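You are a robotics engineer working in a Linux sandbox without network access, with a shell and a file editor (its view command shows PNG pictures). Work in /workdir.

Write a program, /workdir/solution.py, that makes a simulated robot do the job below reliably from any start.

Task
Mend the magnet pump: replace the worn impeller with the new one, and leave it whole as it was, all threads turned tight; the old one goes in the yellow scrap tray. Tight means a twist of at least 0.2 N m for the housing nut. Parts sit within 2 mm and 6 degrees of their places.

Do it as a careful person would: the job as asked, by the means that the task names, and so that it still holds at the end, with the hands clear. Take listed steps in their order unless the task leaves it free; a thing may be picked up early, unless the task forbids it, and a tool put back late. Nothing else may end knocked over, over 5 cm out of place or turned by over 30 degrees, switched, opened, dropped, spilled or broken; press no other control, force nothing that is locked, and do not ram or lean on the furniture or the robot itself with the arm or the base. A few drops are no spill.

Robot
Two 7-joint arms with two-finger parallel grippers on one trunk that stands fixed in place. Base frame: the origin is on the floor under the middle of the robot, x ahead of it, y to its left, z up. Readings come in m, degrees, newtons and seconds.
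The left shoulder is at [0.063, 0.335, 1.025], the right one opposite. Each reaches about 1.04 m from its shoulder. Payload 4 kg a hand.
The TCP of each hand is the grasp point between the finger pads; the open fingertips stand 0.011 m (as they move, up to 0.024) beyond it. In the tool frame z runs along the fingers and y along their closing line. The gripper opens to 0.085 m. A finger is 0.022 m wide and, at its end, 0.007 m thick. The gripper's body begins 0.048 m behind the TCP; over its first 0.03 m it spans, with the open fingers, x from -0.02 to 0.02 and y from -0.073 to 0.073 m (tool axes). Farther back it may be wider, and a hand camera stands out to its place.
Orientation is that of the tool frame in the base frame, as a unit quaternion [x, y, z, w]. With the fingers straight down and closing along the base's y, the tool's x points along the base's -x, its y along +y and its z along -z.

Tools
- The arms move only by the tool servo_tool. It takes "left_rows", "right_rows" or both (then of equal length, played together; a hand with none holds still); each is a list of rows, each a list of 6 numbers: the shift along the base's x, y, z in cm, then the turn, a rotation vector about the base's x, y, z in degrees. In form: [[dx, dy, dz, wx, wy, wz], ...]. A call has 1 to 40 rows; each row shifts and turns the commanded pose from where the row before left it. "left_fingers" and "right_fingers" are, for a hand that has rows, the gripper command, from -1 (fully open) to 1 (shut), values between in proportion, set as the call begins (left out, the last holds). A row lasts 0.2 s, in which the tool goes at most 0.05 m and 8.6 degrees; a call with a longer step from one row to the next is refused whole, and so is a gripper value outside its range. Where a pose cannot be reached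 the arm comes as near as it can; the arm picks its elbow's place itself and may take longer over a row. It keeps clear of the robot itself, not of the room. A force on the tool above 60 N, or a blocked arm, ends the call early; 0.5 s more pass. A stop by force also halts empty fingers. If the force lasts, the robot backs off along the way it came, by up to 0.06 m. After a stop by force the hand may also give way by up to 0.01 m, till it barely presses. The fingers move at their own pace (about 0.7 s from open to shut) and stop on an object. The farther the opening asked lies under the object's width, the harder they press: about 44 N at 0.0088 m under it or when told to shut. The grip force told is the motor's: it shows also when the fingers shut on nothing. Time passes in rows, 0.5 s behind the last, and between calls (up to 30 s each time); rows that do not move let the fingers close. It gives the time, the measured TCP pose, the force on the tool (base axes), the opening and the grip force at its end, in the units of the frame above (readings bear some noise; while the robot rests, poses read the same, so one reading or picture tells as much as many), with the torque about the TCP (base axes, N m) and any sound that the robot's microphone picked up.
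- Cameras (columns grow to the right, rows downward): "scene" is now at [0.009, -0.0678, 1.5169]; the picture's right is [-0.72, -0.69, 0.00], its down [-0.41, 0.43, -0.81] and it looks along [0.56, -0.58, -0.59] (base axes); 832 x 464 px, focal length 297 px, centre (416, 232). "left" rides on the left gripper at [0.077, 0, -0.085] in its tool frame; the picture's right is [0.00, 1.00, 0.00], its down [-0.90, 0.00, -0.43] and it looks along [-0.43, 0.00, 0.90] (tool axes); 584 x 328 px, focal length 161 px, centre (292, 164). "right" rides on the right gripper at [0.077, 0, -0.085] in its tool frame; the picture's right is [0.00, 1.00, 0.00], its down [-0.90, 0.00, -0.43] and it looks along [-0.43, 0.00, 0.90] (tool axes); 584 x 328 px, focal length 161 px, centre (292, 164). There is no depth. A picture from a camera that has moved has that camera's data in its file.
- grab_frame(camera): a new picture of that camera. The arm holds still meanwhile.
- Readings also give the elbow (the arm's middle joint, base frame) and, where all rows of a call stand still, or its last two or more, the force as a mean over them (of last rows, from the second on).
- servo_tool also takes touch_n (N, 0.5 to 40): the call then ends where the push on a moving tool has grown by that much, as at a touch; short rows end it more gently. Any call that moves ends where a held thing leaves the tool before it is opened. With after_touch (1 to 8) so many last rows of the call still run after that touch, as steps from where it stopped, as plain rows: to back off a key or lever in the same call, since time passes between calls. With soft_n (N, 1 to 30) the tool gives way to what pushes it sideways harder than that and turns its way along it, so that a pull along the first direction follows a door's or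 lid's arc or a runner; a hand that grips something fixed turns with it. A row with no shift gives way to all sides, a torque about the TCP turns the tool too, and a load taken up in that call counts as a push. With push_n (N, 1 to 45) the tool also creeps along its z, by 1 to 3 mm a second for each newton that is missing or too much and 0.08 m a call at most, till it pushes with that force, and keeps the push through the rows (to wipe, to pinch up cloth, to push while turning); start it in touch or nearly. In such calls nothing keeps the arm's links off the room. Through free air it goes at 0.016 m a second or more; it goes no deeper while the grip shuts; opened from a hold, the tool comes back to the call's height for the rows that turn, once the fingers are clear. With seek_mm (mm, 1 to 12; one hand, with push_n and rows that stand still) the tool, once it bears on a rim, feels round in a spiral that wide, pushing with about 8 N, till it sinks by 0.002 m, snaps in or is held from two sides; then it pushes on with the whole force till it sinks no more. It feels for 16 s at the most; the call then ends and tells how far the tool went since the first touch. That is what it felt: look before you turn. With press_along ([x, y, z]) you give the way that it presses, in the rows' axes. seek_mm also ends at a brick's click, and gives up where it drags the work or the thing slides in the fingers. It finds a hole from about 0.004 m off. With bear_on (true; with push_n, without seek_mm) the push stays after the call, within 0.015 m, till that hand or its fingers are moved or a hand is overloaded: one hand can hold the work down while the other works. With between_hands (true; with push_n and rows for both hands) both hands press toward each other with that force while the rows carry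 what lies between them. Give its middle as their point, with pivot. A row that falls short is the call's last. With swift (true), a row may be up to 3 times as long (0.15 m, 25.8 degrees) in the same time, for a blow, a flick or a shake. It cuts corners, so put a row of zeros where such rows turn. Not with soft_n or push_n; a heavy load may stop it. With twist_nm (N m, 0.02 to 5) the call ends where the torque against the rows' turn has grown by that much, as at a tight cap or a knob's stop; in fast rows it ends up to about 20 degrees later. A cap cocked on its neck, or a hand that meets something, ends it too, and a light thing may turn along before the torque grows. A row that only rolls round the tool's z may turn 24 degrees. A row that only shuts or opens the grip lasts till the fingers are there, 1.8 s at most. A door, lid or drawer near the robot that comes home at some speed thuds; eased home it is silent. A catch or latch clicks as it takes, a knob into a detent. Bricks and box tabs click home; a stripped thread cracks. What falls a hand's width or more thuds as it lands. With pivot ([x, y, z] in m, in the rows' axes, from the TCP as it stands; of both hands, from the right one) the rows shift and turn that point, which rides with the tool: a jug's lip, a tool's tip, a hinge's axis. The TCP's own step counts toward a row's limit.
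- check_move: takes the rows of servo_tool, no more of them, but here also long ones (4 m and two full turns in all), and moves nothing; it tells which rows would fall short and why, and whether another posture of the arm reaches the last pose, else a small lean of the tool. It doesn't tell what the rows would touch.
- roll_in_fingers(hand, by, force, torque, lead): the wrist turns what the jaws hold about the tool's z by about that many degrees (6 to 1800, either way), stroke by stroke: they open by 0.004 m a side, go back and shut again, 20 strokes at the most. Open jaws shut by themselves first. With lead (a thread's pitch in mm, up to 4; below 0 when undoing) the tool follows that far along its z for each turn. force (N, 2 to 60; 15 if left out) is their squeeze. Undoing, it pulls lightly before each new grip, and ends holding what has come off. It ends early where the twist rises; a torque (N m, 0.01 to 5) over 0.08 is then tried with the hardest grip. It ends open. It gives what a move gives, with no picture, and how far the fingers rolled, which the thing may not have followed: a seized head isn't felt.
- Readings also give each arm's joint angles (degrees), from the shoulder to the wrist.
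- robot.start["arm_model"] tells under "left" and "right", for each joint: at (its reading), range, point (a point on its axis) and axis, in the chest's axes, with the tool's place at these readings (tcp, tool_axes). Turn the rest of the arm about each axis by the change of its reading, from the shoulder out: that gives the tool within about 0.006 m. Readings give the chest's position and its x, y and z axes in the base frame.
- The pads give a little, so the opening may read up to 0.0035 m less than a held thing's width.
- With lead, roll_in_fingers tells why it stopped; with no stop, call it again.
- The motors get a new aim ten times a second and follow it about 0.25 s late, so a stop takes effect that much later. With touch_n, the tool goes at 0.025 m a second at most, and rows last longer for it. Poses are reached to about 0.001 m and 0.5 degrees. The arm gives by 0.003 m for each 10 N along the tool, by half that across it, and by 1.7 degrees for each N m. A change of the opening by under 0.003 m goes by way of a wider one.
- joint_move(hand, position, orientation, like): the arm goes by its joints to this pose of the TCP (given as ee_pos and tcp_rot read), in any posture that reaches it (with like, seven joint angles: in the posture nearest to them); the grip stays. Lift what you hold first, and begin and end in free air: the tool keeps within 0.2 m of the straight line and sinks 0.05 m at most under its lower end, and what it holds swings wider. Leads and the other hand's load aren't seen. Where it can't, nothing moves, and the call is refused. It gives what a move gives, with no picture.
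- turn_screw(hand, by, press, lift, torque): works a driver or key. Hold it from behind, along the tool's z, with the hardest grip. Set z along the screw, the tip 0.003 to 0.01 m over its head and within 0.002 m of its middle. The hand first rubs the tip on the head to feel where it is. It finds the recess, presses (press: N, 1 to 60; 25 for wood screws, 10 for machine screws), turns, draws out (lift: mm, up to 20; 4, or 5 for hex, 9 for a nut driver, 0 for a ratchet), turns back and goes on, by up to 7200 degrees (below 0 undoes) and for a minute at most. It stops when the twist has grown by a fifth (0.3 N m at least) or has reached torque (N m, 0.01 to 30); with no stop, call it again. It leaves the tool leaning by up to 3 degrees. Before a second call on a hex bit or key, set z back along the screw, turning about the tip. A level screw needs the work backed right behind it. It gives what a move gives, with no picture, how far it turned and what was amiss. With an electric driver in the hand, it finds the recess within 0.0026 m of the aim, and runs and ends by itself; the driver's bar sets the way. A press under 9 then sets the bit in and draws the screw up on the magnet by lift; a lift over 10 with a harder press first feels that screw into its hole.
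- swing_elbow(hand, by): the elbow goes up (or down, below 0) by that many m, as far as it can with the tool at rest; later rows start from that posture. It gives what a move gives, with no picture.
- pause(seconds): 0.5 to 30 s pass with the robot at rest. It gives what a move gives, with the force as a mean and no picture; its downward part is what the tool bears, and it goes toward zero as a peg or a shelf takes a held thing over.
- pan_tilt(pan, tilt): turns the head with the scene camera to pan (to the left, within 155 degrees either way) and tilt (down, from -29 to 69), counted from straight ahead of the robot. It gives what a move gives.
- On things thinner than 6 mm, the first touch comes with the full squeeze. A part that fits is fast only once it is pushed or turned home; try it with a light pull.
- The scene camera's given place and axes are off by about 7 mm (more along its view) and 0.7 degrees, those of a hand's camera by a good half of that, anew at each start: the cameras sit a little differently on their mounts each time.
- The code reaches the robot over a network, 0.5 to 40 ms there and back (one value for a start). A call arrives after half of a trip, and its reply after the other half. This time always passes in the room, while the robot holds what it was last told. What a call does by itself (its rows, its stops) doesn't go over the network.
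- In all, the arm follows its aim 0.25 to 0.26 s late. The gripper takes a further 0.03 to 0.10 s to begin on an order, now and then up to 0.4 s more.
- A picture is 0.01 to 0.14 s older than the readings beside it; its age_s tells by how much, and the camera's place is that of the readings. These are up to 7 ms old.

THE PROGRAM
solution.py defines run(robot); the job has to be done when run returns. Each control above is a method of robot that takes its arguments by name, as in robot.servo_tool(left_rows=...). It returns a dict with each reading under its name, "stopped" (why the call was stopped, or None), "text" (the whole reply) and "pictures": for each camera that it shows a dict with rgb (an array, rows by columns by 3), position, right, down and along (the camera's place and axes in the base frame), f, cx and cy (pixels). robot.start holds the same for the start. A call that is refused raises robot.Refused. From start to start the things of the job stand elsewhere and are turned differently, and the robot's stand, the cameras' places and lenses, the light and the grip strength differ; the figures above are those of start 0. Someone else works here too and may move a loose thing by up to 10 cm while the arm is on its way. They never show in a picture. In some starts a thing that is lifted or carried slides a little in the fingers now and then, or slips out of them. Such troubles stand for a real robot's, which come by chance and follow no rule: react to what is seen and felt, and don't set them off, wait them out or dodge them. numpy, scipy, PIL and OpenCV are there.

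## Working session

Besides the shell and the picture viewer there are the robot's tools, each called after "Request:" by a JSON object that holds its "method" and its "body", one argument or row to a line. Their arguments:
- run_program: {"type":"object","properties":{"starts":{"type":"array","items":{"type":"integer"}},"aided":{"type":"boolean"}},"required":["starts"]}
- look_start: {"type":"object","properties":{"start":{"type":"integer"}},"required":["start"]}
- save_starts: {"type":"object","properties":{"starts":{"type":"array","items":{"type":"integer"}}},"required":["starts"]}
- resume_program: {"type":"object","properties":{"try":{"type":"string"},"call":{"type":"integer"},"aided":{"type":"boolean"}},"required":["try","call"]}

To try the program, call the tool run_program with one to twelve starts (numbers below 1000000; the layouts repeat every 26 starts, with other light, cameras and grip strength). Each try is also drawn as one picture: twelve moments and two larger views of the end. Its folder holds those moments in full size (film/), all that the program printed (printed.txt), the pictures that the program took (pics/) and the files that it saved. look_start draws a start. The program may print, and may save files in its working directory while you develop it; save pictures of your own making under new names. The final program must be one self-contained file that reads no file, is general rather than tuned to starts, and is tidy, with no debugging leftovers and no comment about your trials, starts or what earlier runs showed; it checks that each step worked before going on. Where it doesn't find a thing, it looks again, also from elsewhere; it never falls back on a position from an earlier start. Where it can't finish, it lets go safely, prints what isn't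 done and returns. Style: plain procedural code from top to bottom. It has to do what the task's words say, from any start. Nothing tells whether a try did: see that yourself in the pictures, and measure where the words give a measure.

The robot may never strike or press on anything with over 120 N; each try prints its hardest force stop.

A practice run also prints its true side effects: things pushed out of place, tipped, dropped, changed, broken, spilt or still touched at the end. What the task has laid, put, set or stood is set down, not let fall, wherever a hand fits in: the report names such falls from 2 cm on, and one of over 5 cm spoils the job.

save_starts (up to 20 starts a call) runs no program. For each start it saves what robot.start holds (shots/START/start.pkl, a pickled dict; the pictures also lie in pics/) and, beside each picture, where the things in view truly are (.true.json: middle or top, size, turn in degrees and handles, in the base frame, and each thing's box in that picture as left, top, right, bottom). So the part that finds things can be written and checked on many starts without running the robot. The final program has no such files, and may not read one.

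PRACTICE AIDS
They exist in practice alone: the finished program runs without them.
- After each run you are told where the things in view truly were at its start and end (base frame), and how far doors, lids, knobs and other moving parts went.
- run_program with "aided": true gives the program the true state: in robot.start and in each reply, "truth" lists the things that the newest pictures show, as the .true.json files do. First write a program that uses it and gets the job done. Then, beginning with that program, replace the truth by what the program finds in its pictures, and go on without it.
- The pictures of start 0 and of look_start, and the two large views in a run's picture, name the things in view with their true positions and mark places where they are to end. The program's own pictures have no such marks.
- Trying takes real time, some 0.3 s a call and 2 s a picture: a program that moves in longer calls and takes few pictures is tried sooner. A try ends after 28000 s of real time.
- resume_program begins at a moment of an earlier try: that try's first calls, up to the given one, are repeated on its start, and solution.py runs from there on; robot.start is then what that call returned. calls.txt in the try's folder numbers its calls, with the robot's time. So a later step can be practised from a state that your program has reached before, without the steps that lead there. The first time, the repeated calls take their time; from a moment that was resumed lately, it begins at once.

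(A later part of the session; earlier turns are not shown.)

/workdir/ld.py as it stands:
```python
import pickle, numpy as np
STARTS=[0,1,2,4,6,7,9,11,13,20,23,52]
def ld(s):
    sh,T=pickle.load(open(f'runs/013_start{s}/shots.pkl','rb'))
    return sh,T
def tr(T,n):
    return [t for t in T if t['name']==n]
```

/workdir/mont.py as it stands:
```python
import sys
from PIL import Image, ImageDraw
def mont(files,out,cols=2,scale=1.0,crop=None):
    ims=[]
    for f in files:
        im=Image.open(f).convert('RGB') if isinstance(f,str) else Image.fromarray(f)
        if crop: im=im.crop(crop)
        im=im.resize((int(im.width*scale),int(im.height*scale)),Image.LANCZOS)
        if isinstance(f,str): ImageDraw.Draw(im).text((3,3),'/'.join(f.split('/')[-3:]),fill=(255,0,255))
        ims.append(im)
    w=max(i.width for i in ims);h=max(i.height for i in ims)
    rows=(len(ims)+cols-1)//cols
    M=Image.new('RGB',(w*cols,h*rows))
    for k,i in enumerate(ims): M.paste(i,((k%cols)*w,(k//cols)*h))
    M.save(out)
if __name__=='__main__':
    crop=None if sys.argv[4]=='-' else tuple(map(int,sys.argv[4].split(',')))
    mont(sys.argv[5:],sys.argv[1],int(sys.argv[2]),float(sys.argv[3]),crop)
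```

View /workdir/pics/a.png

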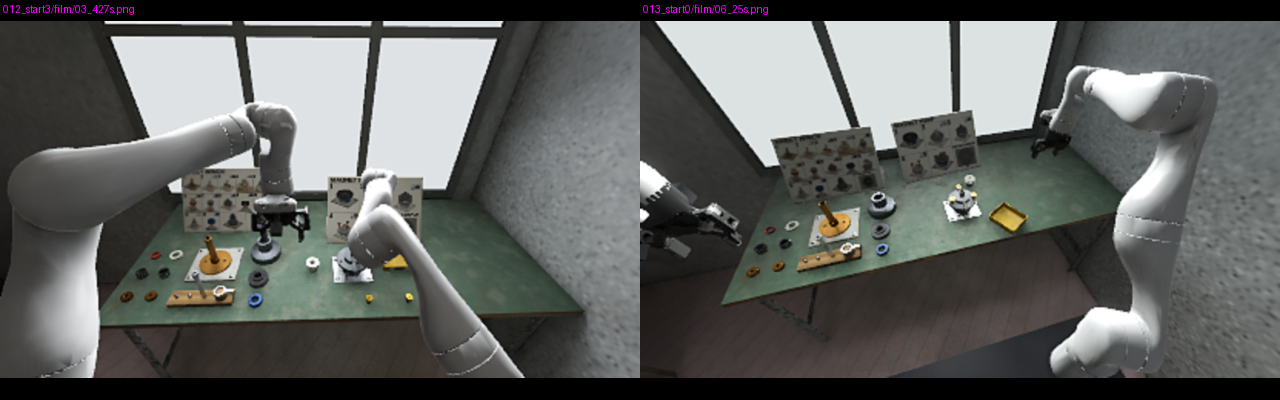

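```bash
mkdir -p /workdir/src && cd /workdir && cat > src/a_vision.py <<'E'
"""Replace the impeller of the magnet pump, with the right arm and its hand camera.

Lengths are in m and angles in degrees. A part's place is the middle of its foot. The hand frame
has its origin at the TCP and z back along the fingers, and its camera looks toward its +x.
"""
import cv2
import numpy as np
from scipy import ndimage
from scipy.optimize import least_squares
from scipy.spatial.transform import Rotation as Rot

# ---------------------------------------------------------------- dimensions

BENCH_GUESS = 0.725
SHOULDER = np.array([0.06, -0.33, 1.025])
WRIST_TO_TCP = 0.3095
WRIST_REACH = 0.722
CAMERA_IN_HAND = np.array([-0.077, 0.0, 0.085])
DOWN = Rot.from_quat([0, 1, 0, 0])
UP = np.array([0.0, 0.0, 1.0])

STUDS = [0.05 * np.array([np.cos(a), np.sin(a), 0]) for a in np.radians([0, 110, -110])]
PITCH = 0.001
# Heights over the bench of the feet of the fitted parts, and of the pins that guide them.
SEAT = {'impeller': 0.032, 'housing': 0.060, 'nut': 0.066}
PIN_TIP = {'impeller': 0.0645, 'housing': 0.075, 'nut': 0.075}

# Each shape has level rings (x, y, z, radius) that show as edges and upright cylinders
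# (x, y, radius, foot, top) that hide them; grasp is the TCP's height over the foot.
NUT = {
    'rings': [(0, 0, 0.029, 0.0119), (0, 0, 0.029, 0.0037)],
    'foot': [(0, 0, 0.0, 0.006)],
    'solids': [(0, 0, 0.0122, 0.020, 0.029), (0, 0, 0.006, 0.0, 0.020)],
    'grasp': 0.0425, 'width': 0.0245, 'open': 0.042, 'radius': 0.013, 'height': 0.029,
}
IMPELLER = {
    'rings': [(0, 0, 0.044, 0.026), (0, 0, 0.044, 0.011)],
    'foot': [(0, 0, 0.0, 0.018)],
    'solids': [(0, 0, 0.026, 0.032, 0.044), (0, 0, 0.018, 0.0, 0.032)],
    'grasp': 0.053, 'width': 0.052, 'open': 0.068, 'radius': 0.026, 'height': 0.044,
}
HOUSING = {
    'rings': [(0, 0, 0.006, 0.061), (0, 0, 0.023, 0.034), (0, 0, 0.056, 0.012), (0, 0, 0.056, 0.008)]
    + [(x, y, 0.006, 0.0035) for x, y, _ in STUDS],
    'foot': [],
    'solids': [(0, 0, 0.034, 0.006, 0.023), (0, 0, 0.012, 0.023, 0.056)],
    'grasp': 0.053, 'width': 0.0235, 'open': 0.045, 'radius': 0.077, 'height': 0.056,
}
PUMP = {
    'rings': HOUSING['rings'][:4] + [(x, y, z + 0.006, r) for x, y, _ in STUDS for _, _, z, r in NUT['rings']],
    'solids': HOUSING['solids']
    + [(x, y, r, a + 0.006, b + 0.006) for x, y, _ in STUDS for _, _, r, a, b in NUT['solids']],
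}
SHAPES = {'nut': NUT, 'impeller': IMPELLER, 'housing': HOUSING}

# The bench map: its corner, its cells' size and their number along x and y.
MAP_CORNER = np.array([0.40, -0.85])
MAP_CELL = 0.004
MAP_SIZE = (175, 290)

# What the robot has read and found out so far.
S = {}


# ---------------------------------------------------------------- vision

def camera(view, mount=None):
    """The place and axes of a view's camera, corrected for the way it really sits on the hand."""
    mount = S['mount'] if mount is None else mount
    return view['eye'] + view['axes'] @ mount[:3], view['axes'] @ Rot.from_rotvec(mount[3:]).as_matrix()


def project(view, points, mount=None):
    eye, axes = camera(view, mount)
    d = (points - eye) @ axes
    return d[..., :2] / np.maximum(d[..., 2:], 1e-3) * view['f'] + view['centre']


def finger_mask(view):
    """The pixels that the gripper leaves free."""
    rows, columns = view['rgb'].shape[:2]
    free = np.zeros((rows, columns), np.uint8)
    free[3:-3, 3:-3] = 1
    inner = view['width'] / 2
    tip = -0.0245 + 1.7 * view['width'] ** 2
    boxes = [((-0.011, 0.011), (inner, inner + 0.009), (tip, 0.02)),
             ((-0.014, 0.014), (inner + 0.006, inner + 0.02), (tip + 0.018, 0.03)),
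             ((-0.02, 0.02), (inner + 0.006, 0.075), (tip + 0.04, 0.05)),
             ((-0.03, 0.03), (0, 0.075), (0.04, 0.06))]
    for xs, ys, zs in boxes:
        for side in (-1, 1):
            corners = np.array([(x, side * y, z) for x in xs for y in ys for z in zs])
            outline = cv2.convexHull(np.round(project(in_hand_frame(view), corners)).astype(np.int32))
            cv2.fillConvexPoly(free, outline, 0)
    return free


def in_hand_frame(view):
    return dict(view, eye=CAMERA_IN_HAND, axes=view['hand'].inv().as_matrix() @ view['axes'])


def sample(image, pixels, how=cv2.INTER_LINEAR):
    pixels = np.clip(pixels, -10, 5000).astype(np.float32)
    return cv2.remap(image, pixels[..., 0], pixels[..., 1], how)


def level_grid(corner, size, cell):
    return corner + np.moveaxis(np.indices(size), 0, -1) * cell


def from_above(view, grid, z):
    """The view redrawn on a level grid, and where it is valid."""
    pixels = project(view, np.dstack([grid, np.full(grid.shape[:2], z)]))
    return sample(view['rgb'], pixels), sample(view['free'], pixels, cv2.INTER_NEAREST) > 0


def ring_votes(views, grid, z, radius):
    """For each cell, how well the edges follow a level ring round it: about 1 for a whole ring."""
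    cell = grid[1, 0, 0] - grid[0, 0, 0]
    n = int(radius / cell) + 3
    x, y = np.indices((2 * n + 1, 2 * n + 1)) - n
    ring = np.exp(-0.5 * (np.hypot(x, y) - radius / cell) ** 2 / 0.6)
    ring, angle = (ring / ring.sum()).astype(np.float32), np.arctan2(y, x).astype(np.float32)
    along, across, seen = np.zeros((3,) + grid.shape[:2], np.float32)
    for view in views:
        image, valid = from_above(view, grid, z)
        valid = ndimage.binary_erosion(valid)
        gx, gy = (cv2.Sobel(image, cv2.CV_32F, a, 1 - a) / 8 for a in (0, 1))
        weight = valid / ((gx ** 2 + gy ** 2).sum(2) + 60)
        along += (gx ** 2 - gy ** 2).sum(2) * weight
        across += (2 * gx * gy).sum(2) * weight
        seen += valid
    votes = cv2.filter2D(along, -1, ring * np.cos(2 * angle)) + cv2.filter2D(across, -1, ring * np.sin(2 * angle))
    return votes / np.maximum(cv2.filter2D(seen, -1, ring), 0.8)


def scan(views, shape, z, middle, reach, cell):
    """Likely places of an upright shape with its foot at height z, the likeliest first."""
    centred = [ring for ring in shape['rings'] if ring[:2] == (0, 0)]
    half = reach + centred[0][3]
    grid = level_grid(np.array(middle[:2]) - half, (int(2 * half / cell) + 1,) * 2, cell)
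    score = np.mean([ring_votes(views, grid, z + h, r) for _, _, h, r in centred], axis=0)
    near = np.linalg.norm(grid - middle[:2], axis=2) <= reach
    peaks = np.argwhere((score == ndimage.maximum_filter(score, 7)) & near)
    peaks = sorted(map(tuple, peaks), key=lambda peak: -score[peak])[:6]
    return [(score[peak], np.append(grid[peak], z)) for peak in peaks]


def scan_turn(views, shape, place):
    """The turn at which the rings on the three studs' places fit best, and how well they do."""
    grid = level_grid(place[:2] - 0.07, (141, 141), 0.001)
    rings = {ring[2:] for ring in shape['rings'] if ring[:2] != (0, 0)}
    score = np.mean([ring_votes(views, grid, place[2] + h, r) for h, r in rings], axis=0)
    score = ndimage.maximum_filter(score, 3)
    turns = np.arange(-180, 180)
    spots = np.array([Rot.from_euler('z', turns[:, None], degrees=True).apply(stud) for stud in STUDS])
    votes = sample(score, (spots[..., 1::-1] + 0.07) / 0.001).mean(0)
    return float(turns[votes.argmax()]), votes.max()


def hidden(eye, points, solids):
    out = np.zeros(len(points), bool)
    ray = eye - points
    for x, y, radius, foot, top in solids:
        t0, t1 = np.sort(np.clip((np.array([[foot], [top]]) - points[:, 2]) / ray[:, 2], 0, 1), axis=0)
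        start = points[:, :2] - [x, y]
        t = np.clip(-(start * ray[:, :2]).sum(1) / (ray[:, :2] ** 2).sum(1), t0 + 0.004, t1)
        out |= (t1 - t0 > 0.004) & (np.linalg.norm(start + t[:, None] * ray[:, :2], axis=1) < radius + 0.0002)
    return out


def find_edges(view, pixels, normals, window):
    """How far along each normal the best edge lies, and whether there is one."""
    steps = np.arange(-window - 0.5, window + 0.51, 0.25)
    colours = sample(view['rgb'], pixels[:, None] + normals[:, None] * steps[None, :, None], cv2.INTER_CUBIC)
    slope, steps = np.linalg.norm(colours[:, 4:] - colours[:, :-4], axis=2), steps[2:-2]
    a, b, c = slope[:, :-2], slope[:, 1:-1], slope[:, 2:]
    peaks = b * ((b >= a) & (b > c)) * np.exp(-0.5 * (steps[1:-1] / window) ** 2)
    best = np.arange(len(pixels)), peaks.argmax(1)
    offset = steps[1:-1][best[1]] + 0.125 * (a - c)[best] / np.minimum((a - 2 * b + c)[best], -1e-6)
    return np.clip(offset, -window, window), (peaks[best] > 0) & (b[best] > 10)


def posed(points, pose):
    """Points of a part at a pose: its place, its tilts about x and y, and its turn."""
    return part_axes(pose).apply(points) + pose[:3]


def part_axes(pose):
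    return Rot.from_rotvec([pose[3], pose[4], 0], degrees=True) * Rot.from_euler('z', pose[5], degrees=True)


def fit(views, shape, pose, leeway, windows=(3, 2, 1.5), calibrate=False):
    """Fit a shape's rings to the edges in the views.

    Each figure of the pose may change by about its leeway. Gives the pose, and the share of the
    rings in sight that lies on an edge. With calibrate the camera's mount is fitted too.
    """
    angles = [np.linspace(0, 2 * np.pi, int(14 + 1300 * ring[3]), endpoint=False) for ring in shape['rings']]
    which = np.concatenate([np.full(len(a), k) for k, a in enumerate(angles)])
    angles, rings = np.concatenate(angles), np.array(shape['rings'], float)[which]
    outward = np.c_[np.cos(angles), np.sin(angles), 0 * angles]
    points = rings[:, :3] + rings[:, 3:] * outward
    first = np.r_[pose, S['mount'], np.zeros(which[-1] + 1)]
    spread = np.r_[leeway, [0.01 * calibrate] * 6, [0.0001] * (which[-1] + 1)]
    free = spread > 0

    def unpack(step):
        x = first.copy()
        x[free] += step * spread[free]
        return x[:6], x[6:12], points + outward * x[12:][which, None]

    def misfit(step, matches):
        pose, mount, swollen = unpack(step)
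        world = posed(swollen, pose)
        gaps = [((project(view, world[use], mount) - at) * normals).sum(1) for view, use, at, normals in matches]
        return np.concatenate(gaps + [0.3 * step])

    step = np.zeros(free.sum())
    for window in windows:
        pose, mount, swollen = unpack(step)
        matches, in_sight = [], 0
        for view in views:
            pixels = project(view, posed(swollen, pose), mount)
            tangent = project(view, posed(swollen + 1e-4 * np.cross(UP, outward), pose), mount) - pixels
            normals = tangent[:, ::-1] * [1, -1] / np.linalg.norm(tangent, axis=1)[:, None]
            offset, found = find_edges(view, pixels, normals, window)
            eye = part_axes(pose).inv().apply(camera(view, mount)[0] - pose[:3])
            visible = sample(view['free'], pixels[None], cv2.INTER_NEAREST)[0] > 0
            visible &= ~hidden(eye, points, shape['solids'])
            use = visible & found
            matches.append((view, use, (pixels + normals * offset[:, None])[use], normals[use]))
            in_sight += visible.sum()
        step = least_squares(misfit, step, args=(matches,), loss='soft_l1', f_scale=window / 6, max_nfev=12).x
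    pose, mount, _ = unpack(step)
    if calibrate:
        S['mount'] = mount
    on_edge = (np.abs(misfit(step, matches)[:-len(step)]) < 0.6).sum()
    return pose, on_edge / max(in_sight, 0.4 * len(points))


def top_colours(views, shape, pose):
    """The colour of a part's top face in each view that shows it."""
    (_, _, z, outer), (_, _, _, inner) = shape['rings'][:2]
    angles = np.linspace(0, 2 * np.pi, 24, endpoint=False)
    points = posed(np.c_[np.cos(angles), np.sin(angles), 0 * angles] * (outer + inner) / 2 + z * UP, pose)
    colours = []
    for view in views:
        pixels = project(view, points)[None]
        visible = sample(view['free'], pixels, cv2.INTER_NEAREST) > 0
        if visible.sum() > 8:
            colours.append(np.median(sample(view['rgb'], pixels)[visible], axis=0))
    return np.array(colours).reshape(-1, 3)


def is_green(rgb):
    red, green, blue = np.moveaxis(rgb, -1, 0)
    return (green > 1.07 * red + 2) & (green > 0.97 * blue)


def is_yellow(rgb):
    red, green, blue = np.moveaxis(rgb, -1, 0)
    return (green - blue > 0.25 * green + 5) & (red > 0.95 * green) & (green > 0.68 * red)


def is_warm(rgb):
    red, green, blue = np.moveaxis(rgb, -1, 0)
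    return (red - blue > 0.25 * red + 5) & (red > 0.95 * green)


def is_white(rgb):
    return (rgb.min(-1) > 0.8 * rgb.max(-1)) & (rgb.min(-1) > 130)


def colour_share(views, z, test):
    """For each cell of the bench map, the share of the views in which its colour passes the test."""
    grid = level_grid(MAP_CORNER, MAP_SIZE, MAP_CELL)
    passed, seen = np.zeros((2,) + MAP_SIZE)
    for view in views:
        image, valid = from_above(view, grid, z)
        passed += test(image) & valid
        seen += valid
    return passed / np.maximum(seen, 1)


def tray_in(views):
    """The middle of the yellow tray's floor and the corners of its rim, if the views show it whole."""
    yellow = ndimage.binary_closing(colour_share(views, S['bench'] + 0.03, is_yellow) > 0.55, iterations=2)
    labels, count = ndimage.label(ndimage.binary_opening(ndimage.binary_fill_holes(yellow), iterations=5))
    for k in range(1, count + 1):
        cells = MAP_CORNER + np.argwhere(labels == k) * MAP_CELL
        box = cv2.minAreaRect(cells.astype(np.float32))
        if 0.095 < min(box[1]) < 0.125 and 0.115 < max(box[1]) < 0.145:
            return np.append(box[0], S['bench'] + 0.004), cv2.boxPoints(box)
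    return None

E
cat > t1.py <<'E'
import time,sys
exec(open('src/a_vision.py').read())
from ld import *
from mont import mont
np.set_printoptions(precision=2,suppress=True,linewidth=200)
def mk(v,bias):
    w={'rgb':v['rgb'].astype(np.float32),'eye':v['position']-bias,'axes':np.array([v['right'],v['down'],v['along']]).T,'f':v['f'],'centre':np.array([v['cx'],v['cy']])-.5,'hand':Rot.from_quat(v['rot'])*DOWN.inv(),'width':v['width']}
    w['free']=finger_mask(w); return w
def views(s):
    sh,T=ld(s); S['mount']=np.zeros(6); S['bench']=.725
    bias=np.mean([v['position']-v['tcp']-(Rot.from_quat(v['rot'])*DOWN.inv()).apply(CAMERA_IN_HAND) for v in sh[1:]],0)
    return [mk(v,bias) for v in sh[1:]],T
if __name__=='__main__':
  ims=[]
  for s in STARTS:
    V,T=views(s); t=time.time()
    C=np.array(tr(T,'pump housing')[0]['centre'])+[.008,0,-.028]
    out=[]
    for v in V[3:6]:
        c=scan([v],PUMP,.785,np.array([.72,-.27]),.42,.002)
        out.append('%.2f %s %s next %.2f'%(c[0][0],((c[0][1]-C)[:2]*1000).round(),np.array(scan_turn([v],PUMP,c[0][1])),c[1][0]))
    print(s,' | '.join(out),'%.1f'%(time.time()-t))
    g=colour_share(V[:6],.725,is_green); y=colour_share(V[:6],.755,is_yellow)
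    ims.append((np.dstack([y,(g>0)*.5+g*.5,0*g])[::-1,::-1]*255).astype(np.uint8))
    r=tray_in(V[:6]); print('   tray',None if r is None else (r[0]-tr(T,'yellow scrap tray')[0]['top'])*1000)
  ims.append((V[0]['rgb']*(.4+.6*V[0]['free'][...,None])).astype(np.uint8)[::2,::2])
  mont(ims,'pics/a.png',4,1.4)
E
python3 t1.py
```

```text
0 0.57 [3. 9.] [0.   0.46] next 0.32 | 0.55 [ 1. -1.] [0.   0.71] next 0.37 | 0.54 [ 1. -7.] [0.  0.5] next 0.33 1.1
   tray [-3.89  6.82  0.  ]
1 0.57 [ 1. -3.] [0.   0.54] next 0.41 | 0.58 [1. 1.] [0.   0.64] next 0.38 | 0.51 [3. 1.] [-2.    0.38] next 0.32 0.8
   tray [ 2. -4.  0.]
2 0.59 [-1.  7.] [0.   0.65] next 0.38 | 0.59 [-1.  1.] [0.   0.79] next 0.45 | 0.52 [-3. -3.] [1.  0.4] next 0.28 0.7
   tray [-2.6  4.8  0. ]
4 0.61 [ 5. -7.] [0.   0.58] next 0.36 | 0.63 [ 5. -3.] [0.   0.71] next 0.41 | 0.56 [5. 5.] [0.   0.45] next 0.29 0.7
   tray [ 4.16 -3.88  0.  ]
6 0.55 [-3.  3.] [-1.    0.57] next 0.39 | 0.60 [-3. -3.] [0.   0.71] next 0.35 | 0.55 [-3. -7.] [0.   0.43] next 0.31 0.8
   tray [-2.03 -0.16  0.  ]
7 0.59 [-1.  5.] [0.   0.74] next 0.42 | 0.65 [-1.  3.] [0.   0.84] next 0.40 | 0.57 [-1. -1.] [0.   0.61] next 0.31 0.7
   tray [-0.76  7.1   0.  ]
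9 0.63 [-1. -5.] [0.   0.67] next 0.41 | 0.64 [-1.  1.] [0.   0.86] next 0.42 | 0.60 [-1.  3.] [2.   0.39] next 0.36 0.7
   tray [-2.62 -4.08  0.  ]
11 0.55 [-3.  5.] [0.   0.35] next 0.43 | 0.55 [-3. -1.] [0.   0.73] next 0.42 | 0.47 [ -5. -11.] [1.   0.34] next 0.35 0.7
   tray [-6.38  5.45  0.  ]
13 0.61 [ 3. -5.] [0.   0.63] next 0.41 | 0.62 [ 3. -7.] [-1.    0.77] next 0.40 | 0.51 [  5. -11.] [1.   0.37] next 0.30 0.7
   tray [ 2. -8.  0.]
20 0.56 [3. 7.] [0.   0.46] next 0.42 | 0.58 [ 3. -1.] [0.   0.67] next 0.39 | 0.54 [ 1. -9.] [1.   0.46] next 0.35 0.8
   tray [2. 6. 0.]
23 0.62 [ 3. -3.] [0.   0.74] next 0.38 | 0.63 [3. 3.] [-1.    0.85] next 0.40 | 0.59 [ 5. 13.] [1.   0.43] next 0.30 0.7
   tray [3.17 3.35 0.  ]
52 0.57 [-5. -5.] [-1.    0.51] next 0.36 | 0.54 [-5.  5.] [1.   0.72] next 0.37 | 0.61 [-5. 11.] [0.  0.5] next 0.31 0.7
   tray [-3.71  0.82  0.  ]
```

View /workdir/pics/a.png

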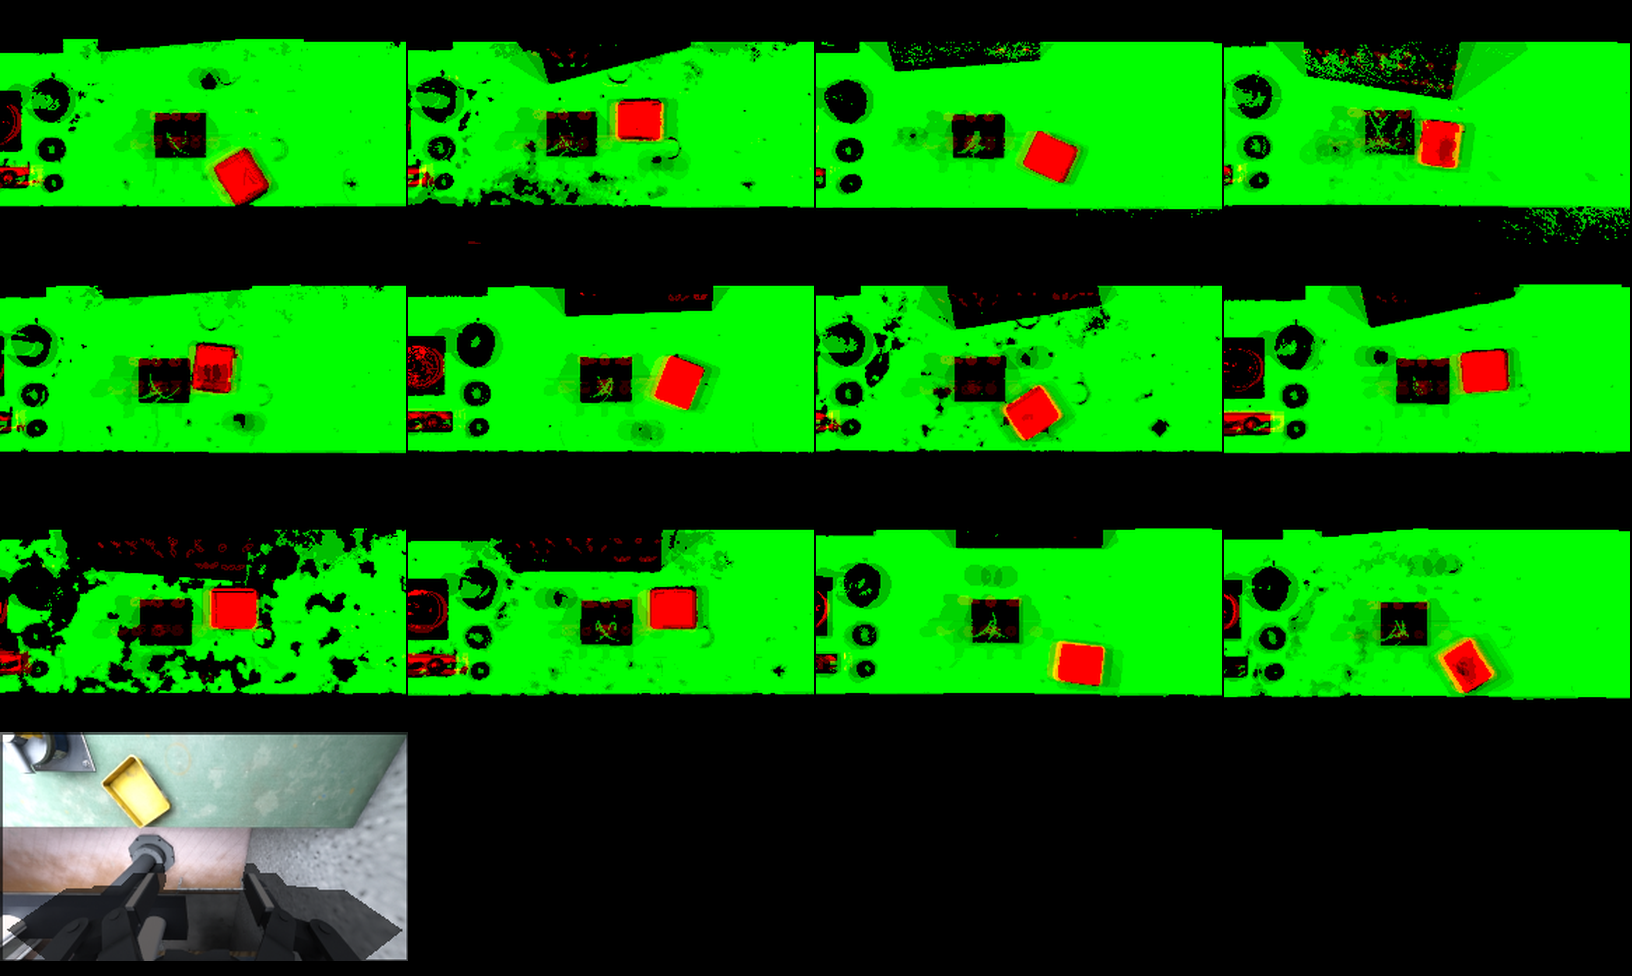

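```bash
cd /workdir && python3 - <<'E'
s=open('src/a_vision.py').read()
a=s.index('def is_green'); b=s.index('def is_yellow')
s=s[:a]+'''def hue(rgb):
    """Green against red and against blue, whatever the brightness."""
    return np.log((rgb[..., 1:2] + 8) / (rgb[..., ::2] + 8))


def is_bench(rgb):
    off = hue(rgb) - S['bench hue']
    return (off[..., 0] > -0.125) & (np.abs(off[..., 1]) < 0.17)


'''+s[b:]
s+='''
def pump_in(views):
    """The place and the turn of the closed pump, from the view that shows it best."""
    best = (1.0, None, None)
    middle = MAP_CORNER + np.array(MAP_SIZE) * MAP_CELL / 2
    for view in views:
        for score, place in scan([view], PUMP, S['bench'] + SEAT['housing'], middle, 0.5, 0.002)[:3]:
            turn, votes = scan_turn([view], PUMP, place)
            if score + votes > best[0]:
                best = (score + votes, place, turn)
    return best[1:]


def fit_pump_and_mount(views, place, turn):
    """Fit the pump's pose together with the camera's mount, from views all round the pump."""
    seen = [project(view, scan([view], PUMP, place[2], place, 0.03, 0.001)[0][1] + 0.025 * UP) for view in views]

    def misfit(x):
        mount, point = S['mount'] + np.r_[x[:3], 0, 0, 0], place + np.r_[x[3:], 0.025]
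        return np.concatenate([project(view, point, mount) - at for view, at in zip(views, seen)] + [100 * x[:3]])

    x = least_squares(misfit, np.zeros(5), x_scale=0.001, loss='soft_l1').x
    S['mount'] = S['mount'] + np.r_[x[:3], 0, 0, 0]
    pose = np.r_[place + np.r_[x[3:], 0], 0, 0, turn]
    return fit(views, PUMP, pose, (0.01, 0.01, 0.01, 0, 0, 3), (6, 4, 3, 2, 1.5, 1.5), calibrate=True)

'''
open('src/a_vision.py','w').write(s)
E
cat > t2.py <<'E'
from t1 import *
ims=[]
for s in STARTS:
    V,T=views(s); t=time.time()
    C=np.array(tr(T,'pump housing')[0]['centre'])+[.008,0,-.028]
    place,turn=pump_in(V[3:6])
    pose,q=fit_pump_and_mount([V[i] for i in (6,7,8,9,10,11)],place,turn)
    S['bench']=pose[2]-.06
    print(s,(pose[:3]-C)*1000,'%.2f q %.2f'%(pose[5],q),S['mount']*1000,'%.1f'%(time.time()-t))
    I=np.array(tr(T,'new impeller')[0]['centre'])-[0,0,.022]
    c=scan(V[:6],IMPELLER,S['bench'],np.array([.72,-.27]),.5,.002)
    print('   imp',' '.join('%.2f %s'%(a,((p-I)[:2]*1000).round()) for a,p in c[:4]))
    for vs in (V[:6],V[-2:-1],V[-1:]):
        p,q=fit(vs,IMPELLER,np.r_[c[0][1],0,0,0],(.005,.005,0,0,0,0))
        print('      ',(p[:3]-I)*1000,'%.2f'%q,top_colours(vs,IMPELLER,p).round()[:1],end='')
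    print()
    g=level_grid(pose[:2]-[.15,.3],(60,120),.005)
    S['bench hue']=np.median(np.concatenate([hue(a[b]) for a,b in (from_above(v,g,S['bench']) for v in V[:6])]),0)
    g=colour_share(V[:6],S['bench'],is_bench); y=colour_share(V[:6],S['bench']+.03,is_yellow)
    ims.append((np.dstack([y,(g>0)*.5+g*.5,0*g])[::-1,::-1]*255).astype(np.uint8))
    r=tray_in(V[:6]); print('   tray',None if r is None else (r[0]-tr(T,'yellow scrap tray')[0]['top'])*1000,S['bench hue'])
mont(ims,'pics/a.png',4,1.3)
E
python3 t2.py
```

```text
0 [0.37 0.04 0.08] -0.10 q 0.87 [ 0.97  2.29 -7.88  4.23  2.84  4.05] 1.5
   imp 0.81 [ 0. -0.] 0.29 [-188.  426.] 0.25 [-278.  412.] 0.24 [100. 194.]
       [0.82 0.38 0.08] 0.88 [[252. 246. 247.]]       [0.42 0.31 0.08] 0.99 [[236. 231. 232.]]       [0.28 0.44 0.08] 0.96 [[254. 249. 250.]]
   tray [-1.71  3.18  0.08] [0.14 0.14]
1 [0.13 0.25 0.7 ] -0.09 q 0.82 [-0.14  0.77  2.02 -2.11 -3.57 -1.58] 1.5
   imp 0.59 [-0.  1.] 0.33 [316. 115.] 0.31 [ 42. 595.] 0.28 [ 44. 581.]
       [0.14 1.01 0.7 ] 0.63 [[255. 255. 255.]]       [-0.01  0.78  0.7 ] 0.81 [[255. 255. 255.]]       [0.27 0.45 0.7 ] 0.75 [[255. 255. 255.]]
   tray [-2.   2.   0.7] [0.11 0.2 ]
2 [ 0.28  0.03 -0.12] 0.02 q 0.84 [ 1.31 -1.62 -6.86  2.21  6.26  1.65] 1.4
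   imp 0.92 [2. 0.] 0.32 [-126.  154.] 0.30 [-40. 184.] 0.30 [ 242. -130.]
       [ 1.07 -0.14 -0.12] 0.91 [[232. 247. 254.]]       [ 0.54  0.15 -0.12] 1.00 [[235. 251. 255.]]       [ 0.51  0.57 -0.12] 1.00 [[240. 255. 255.]]
   tray [-0.18 -0.19 -0.12] [0.24 0.09]
4 [0.27 0.28 0.24] -0.11 q 0.85 [-5.18  2.34  5.84 -3.8  -0.28 -1.06] 1.4
   imp 0.57 [1. 2.] 0.33 [ 13. 202.] 0.30 [ 11. 216.] 0.27 [-81. 196.]
       [0.74 1.06 0.24] 0.76 [[255. 255. 255.]]       [-0.01  0.61  0.24] 0.75 [[255. 255. 255.]]       [-0.11  0.84  0.24] 0.88 [[255. 255. 255.]]
   tray [-0.28  0.78  0.24] [0.19 0.1 ]
6 [ 0.02 -0.06  0.13] 0.47 q 0.85 [-3.91 -3.46 -6.85 -0.11 10.32 -7.4 ] 1.4
   imp 0.51 [ 3. -1.] 0.28 [367. 311.] 0.27 [ 73. 571.] 0.27 [-21. 541.]
       [ 2.29 -0.66  0.13] 0.44 [[237. 240. 244.]]       [0.27 0.03 0.13] 0.85 [[251. 254. 255.]]       [0.19 0.4  0.13] 0.87 [[255. 255. 255.]]
   tray None [0.14 0.11]
7 [ 0.21 -0.08  0.31] 0.14 q 0.89 [ 2.59 -0.9  -3.16  1.26  1.38 -3.57] 1.4
   imp 0.81 [ 0. -2.] 0.28 [100. 436.] 0.28 [376. 498.] 0.25 [376. 516.]
       [ 0.85 -0.98  0.31] 0.85 [[255. 255. 255.]]       [ 0.39 -0.68  0.31] 0.97 [[236. 246. 251.]]       [ 0.45 -0.48  0.31] 0.99 [[255. 255. 255.]]
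   tray [1.72 3.31 0.31] [0.21 0.09]
9 [-0.01  0.11  0.14] -0.48 q 0.86 [-0.79 -0.28  3.75  6.62 -4.66  8.99] 1.4
   imp 0.67 [ 1. -0.] 0.34 [-89. 470.] 0.33 [-93. 484.] 0.30 [-177.  454.]
       [0.12 0.35 0.14] 0.48 [[221. 216. 211.]]       [-0.1  -0.05  0.14] 0.92 [[255. 255. 255.]]       [0.35 0.34 0.14] 0.93 [[255. 255. 251.]]
   tray [-1.37 -1.02  0.14] [0.11 0.14]
11 [-0.01 -0.    0.  ] 0.43 q 0.84 [-1.78 -1.91 -8.3   5.89  2.91 -1.47] 1.4
   imp 0.88 [-0. -1.] 0.33 [176. 277.] 0.27 [-110.  225.] 0.23 [172. 221.]
       [-1.22 -0.21  0.  ] 0.64 [[253. 254. 248.]]       [-0.35  0.33  0.  ] 1.00 [[233. 236. 228.]]       [-0.38  0.29  0.  ] 1.00 [[246. 249. 241.]]
   tray [-0.29  0.82  0.  ] [0.16 0.15]
13 [ 0.04  0.24 -0.09] 0.38 q 0.87 [-4.02  3.71 -0.12  1.96 -5.65 -9.44] 1.4
   imp 0.65 [-1.  1.] 0.31 [ 75. 317.] 0.31 [ 73. 331.] 0.30 [-11. 301.]
       [-0.6  -0.01 -0.09] 0.50 [[255. 255. 255.]]       [ 0.04  0.29 -0.09] 0.88 [[250. 244. 245.]]       [ 0.3   0.01 -0.09] 0.93 [[254. 249. 250.]]
   tray [ 0.   -0.   -0.09] [0.08 0.22]
20 [ 0.06  0.12 -0.74] -0.53 q 0.79 [-0.05  2.79 -7.01  0.02 -3.22 12.91] 1.4
   imp 0.72 [2. 0.] 0.31 [-104.  216.] 0.30 [184. 264.] 0.26 [ 30. 230.]
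       [ 2.6   0.47 -0.74] 0.47 [[255. 255. 255.]]       [ 0.   -0.1  -0.74] 0.91 [[255. 255. 255.]]       [ 0.33 -0.13 -0.74] 0.95 [[255. 255. 252.]]
   tray [-2.    4.   -0.74] [0.13 0.16]
23 [0.4  0.02 0.6 ] 0.62 q 0.85 [  0.94   2.73   6.47   3.01   8.5  -14.67] 1.5
   imp 0.67 [ 0. -0.] 0.37 [122. -88.] 0.36 [116.  48.] 0.34 [126.  42.]
       [0.12 0.53 0.6 ] 0.60 [[255. 255. 255.]]       [ 0.82 -0.06  0.6 ] 1.00 [[251. 255. 255.]]       [ 0.7  -0.51  0.6 ] 1.00 [[255. 255. 255.]]
   tray [2.34 2.71 0.6 ] [0.2  0.09]
52 [-0.02  0.31  0.18] 0.07 q 0.80 [ 3.51 -5.29  6.5  -0.56 -4.9  -1.36] 1.8
   imp 0.59 [ 0. -0.] 0.34 [-188.  426.] 0.32 [ 94. 194.] 0.30 [ 88. 268.]
       [-0.37  0.7   0.18] 0.73 [[255. 255. 255.]]       [0.24 0.51 0.18] 0.83 [[254. 247. 246.]]       [0.01 0.63 0.18] 0.79 [[242. 234. 233.]]
   tray [-0.95  1.8   0.18] [0.14 0.05]
```

View /workdir/pics/a.png

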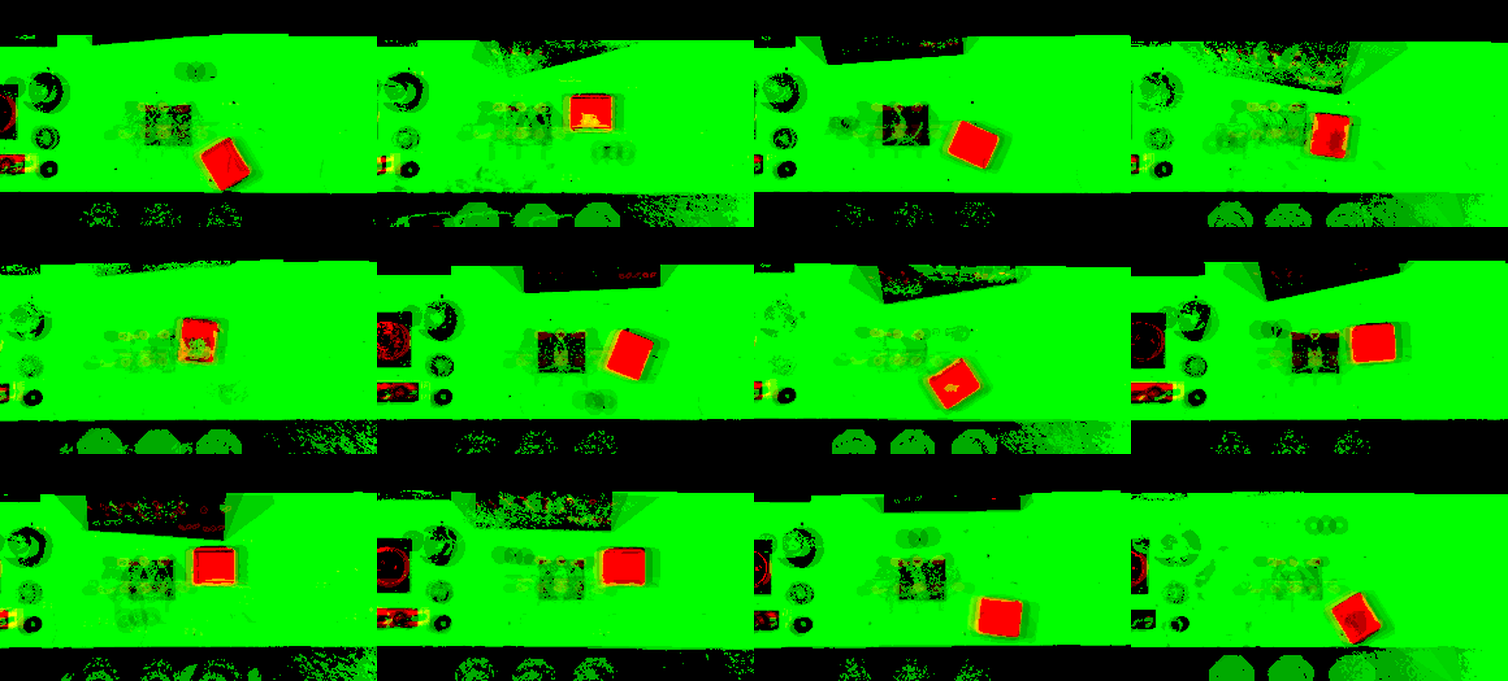

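```bash
cd /workdir && python3 - <<'E'
s=open('src/a_vision.py').read()
a=s.index('def hue'); b=s.index('def is_yellow')
s=s[:a]+'''def greenness(rgb):
    red, green, blue = np.moveaxis(np.log(rgb + 8), -1, 0)
    return np.minimum(green - (red + blue) / 2, 2 * (green - red) + 0.06)


def is_bench(rgb):
    return greenness(cv2.GaussianBlur(rgb, (0, 0), 0.8)) > 0.42 * S['greenness']


'''+s[b:]
s=s.replace("return (green - blue > 0.25 * green + 5) & (red > 0.95 * green) & (green > 0.68 * red)","return (green - blue > 0.14 * green + 5) & (red > 0.97 * green) & (green > 0.72 * red)")
s=s.replace('''"""For each cell of the bench map, the share of the views in which its colour passes the test."""''','''"""For each cell of the bench map, the share of the views in which its colour passes the test,
    and whether any view shows it."""''').replace("return passed / np.maximum(seen, 1)","return passed / np.maximum(seen, 1), seen > 0")
a=s.index('def tray_in'); b=s.index('def pump_in')
s=s[:a]+'''def in_box(points, middle, turn, half):
    c, s = np.cos(np.radians(turn)), np.sin(np.radians(turn))
    return (np.abs((points - middle[:2]) @ [[c, -s], [s, c]]) <= half).all(-1)


def tray_in(views):
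    """The pose of the yellow tray's floor, if the views show it."""
    yellow, seen = colour_share(views, S['bench'] + TRAY_HEIGHT, is_yellow)
    points = level_grid(np.full(2, -26 * MAP_CELL), (53, 53), MAP_CELL)
    best = (0.5, None)
    for turn in range(0, 180, 6):
        inner, box, outer = (in_box(points, np.zeros(2), turn, TRAY_HALF + grow) for grow in (-0.016, 0, 0.014))
        shares = []
        for area in (box, box & ~inner, outer & ~box):
            kernel = area / area.sum()
            shares.append(cv2.filter2D(yellow, -1, kernel) / np.maximum(cv2.filter2D(seen * 1.0, -1, kernel), 0.7))
        score = (shares[0] + shares[1]) / 2 - shares[2]
        peak = np.array(np.unravel_index(score.argmax(), MAP_SIZE))
        if score.max() > best[0]:
            best = (score.max(), np.r_[MAP_CORNER + peak * MAP_CELL, S['bench'] + TRAY_FLOOR, 0, 0, turn])
    log('tray', *best) #D
    return best[1]


'''+s[b:]
s=s.replace("# Each shape has","TRAY_HALF = np.array([0.065, 0.055])\nTRAY_HEIGHT = 0.03\nTRAY_FLOOR = 0.004\n\n# Each shape has").replace("0.075}\n\nTRAY","0.075}\nTRAY")
s=s.replace("def fit_pump_and_mount(views, place, turn):","def fit_pump_and_mount(views, far_views, place, turn):")
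s=s.replace("    return fit(views, PUMP, pose, (0.01, 0.01, 0.01, 0, 0, 3), (6, 4, 3, 2, 1.5, 1.5), calibrate=True)","""    leeway = (0.01, 0.01, 0.01, 0, 0, 3)
    pose, _ = fit(views, PUMP, pose, leeway, (6, 4, 3, 2), calibrate=True)
    return fit(views + far_views, PUMP, pose, leeway, (3, 2, 1.5, 1.5), calibrate=True)""")
open('src/a_vision.py','w').write(s)
E
cat > t2.py <<'E'
from t1 import *
import t1
t1.log=lambda *a: print('   %.2f'%a[1],end='')
ims=[]
for s in STARTS:
    V,T=views(s); t=time.time()
    C=np.array(tr(T,'pump housing')[0]['centre'])+[.008,0,-.028]
    place,turn=pump_in(V[3:6])
    pose,q=fit_pump_and_mount([V[i] for i in (6,7,8,9,10,11)],V[:6],place,turn)
    S['bench']=pose[2]-.06
    print(s,(pose[:3]-C)*1000,'%.2f q %.2f'%(pose[5],q),S['mount']*1000,'%.1f'%(time.time()-t))
    I=np.array(tr(T,'new impeller')[0]['centre'])-[0,0,.022]
    c=scan(V[:6],IMPELLER,S['bench'],np.array([.72,-.27]),.5,.002)
    for vs in (V[:6],V[-2:-1],V[-1:]):
        p,q=fit(vs,IMPELLER,np.r_[c[0][1],0,0,0],(.005,.005,0,0,0,0))
        print('  ',(p[:2]-I[:2])*1000,'%.2f'%q,end='')
    g=level_grid(pose[:2]-[.15,.3],(60,120),.005)
    S['greenness']=np.median(np.concatenate([greenness(a[b]) for a,b in (from_above(v,g,S['bench']) for v in V[:6])]),0)
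    g,_=colour_share(V[:6],S['bench'],is_bench); y,_=colour_share(V[:6],S['bench']+.03,is_yellow)
    blocked=ndimage.binary_opening(ndimage.binary_closing(g<.3,border_value=1),iterations=2,border_value=1)
    ims.append((np.dstack([y,(g>0)*.5+g*.5,blocked])[::-1,::-1]*255).astype(np.uint8))
    r=tray_in(V[:6]); tt=tr(T,'yellow scrap tray')[0]; print('   tray',None if r is None else ((r[:2]-tt['top'][:2])*1000,(r[5]-tt['yaw']+90)%180-90),'%.2f'%S['greenness'])
mont(ims,'pics/a.png',4,1.3)
E
python3 t2.py
```

```text
0 [0.38 0.03 0.03] 0.05 q 0.87 [ 0.77  1.98 -8.04  2.34  4.49  1.76] 1.8
   [0.53 0.27] 0.94   [0.35 0.29] 0.99   [0.19 0.35] 0.95   0.61   tray (array([ 0., -1.]), np.float64(-2.0)) 0.14
1 [0.14 0.25 0.63] -0.02 q 0.78 [-0.17  0.79  2.02 -1.86 -3.14 -2.78] 1.8
   [0.43 0.92] 0.68   [0.02 0.78] 0.81   [0.29 0.49] 0.75   0.71   tray (array([-2.,  0.]), np.float64(0.0)) 0.16
2 [ 0.28  0.   -0.3 ] 0.03 q 0.80 [ 1.57 -2.31 -6.78 -1.52  4.96  0.77] 1.7
   [0.41 0.29] 0.94   [0.36 0.19] 1.00   [0.31 0.44] 1.00   0.81   tray (array([1., 0.]), np.float64(0.0)) 0.17
4 [0.26 0.26 0.05] 0.04 q 0.84 [-5.52  1.97  5.96 -5.67  2.08 -2.29] 1.6
   [0.03 0.51] 0.80   [-0.11  0.59] 0.75   [-0.16  0.8 ] 0.87   0.82   tray (array([ 0., -1.]), np.float64(1.0)) 0.14
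6 [ 0.02 -0.06  0.13] -0.02 q 0.83 [-3.46 -3.67 -6.99 -1.36  6.69  0.53] 1.6
   [0.29 0.07] 0.75   [ 0.1 -0.1] 0.85   [0.2  0.19] 0.87   0.71   tray (array([1., 0.]), np.float64(0.0)) 0.12
7 [ 0.17 -0.07  0.14] -0.01 q 0.89 [ 3.02 -1.08 -2.95  0.61 -1.44 -1.68] 2.3
   [ 0.43 -0.23] 0.94   [ 0.35 -0.66] 0.97   [ 0.42 -0.48] 0.99   0.73   tray (array([-2.,  2.]), np.float64(3.0)) 0.15
9 [-0.01  0.08  0.1 ] -0.01 q 0.82 [-0.91 -0.55  3.82  4.85 -2.63  1.13] 1.8
   [-0.07  0.51] 0.89   [-0.11  0.24] 0.92   [0.13 0.49] 0.93   0.69   tray (array([0., 1.]), np.float64(2.0)) 0.12
11 [-0.03  0.04 -0.13] 0.06 q 0.78 [-1.27 -1.78 -8.37  6.7  -0.66  3.73] 1.8
   [-0.34  0.44] 0.94   [-0.32  0.22] 1.00   [-0.28  0.24] 0.99   0.72   tray (array([-2., -1.]), np.float64(2.0)) 0.16
13 [ 0.05  0.25 -0.11] 0.03 q 0.85 [-4.06  3.86 -0.01  3.13 -6.51 -3.39] 1.7
   [ 0.57 -0.33] 0.78   [0.05 0.1 ] 0.89   [ 0.46 -0.06] 0.93   0.64   tray (array([-10.,   0.]), np.float64(0.0)) 0.15
20 [ 0.05  0.11 -0.72] 0.03 q 0.78 [-0.21  2.88 -6.89  0.51 -0.95  4.07] 2.1
   [0.43 0.5 ] 0.88   [0.08 0.19] 0.89   [0.12 0.07] 0.95   0.68   tray (array([-2.,  0.]), np.float64(0.0)) 0.14
23 [0.41 0.   0.49] -0.06 q 0.83 [ 1.25  2.54  6.72  1.92  4.42 -3.12] 1.7
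   [ 0.78 -0.31] 0.96   [ 0.6  -0.15] 1.00   [ 0.8  -0.64] 1.00   0.78   tray (array([0., 0.]), np.float64(1.0)) 0.15
52 [-0.01  0.33  0.08] 0.02 q 0.76 [ 3.42 -5.15  6.54  0.44 -4.54 -0.55] 1.6
   [-0.1  0.4] 0.76   [0.29 0.48] 0.83   [0.08 0.65] 0.80   0.72   tray (array([ 0., -1.]), np.float64(-2.0)) 0.09
```

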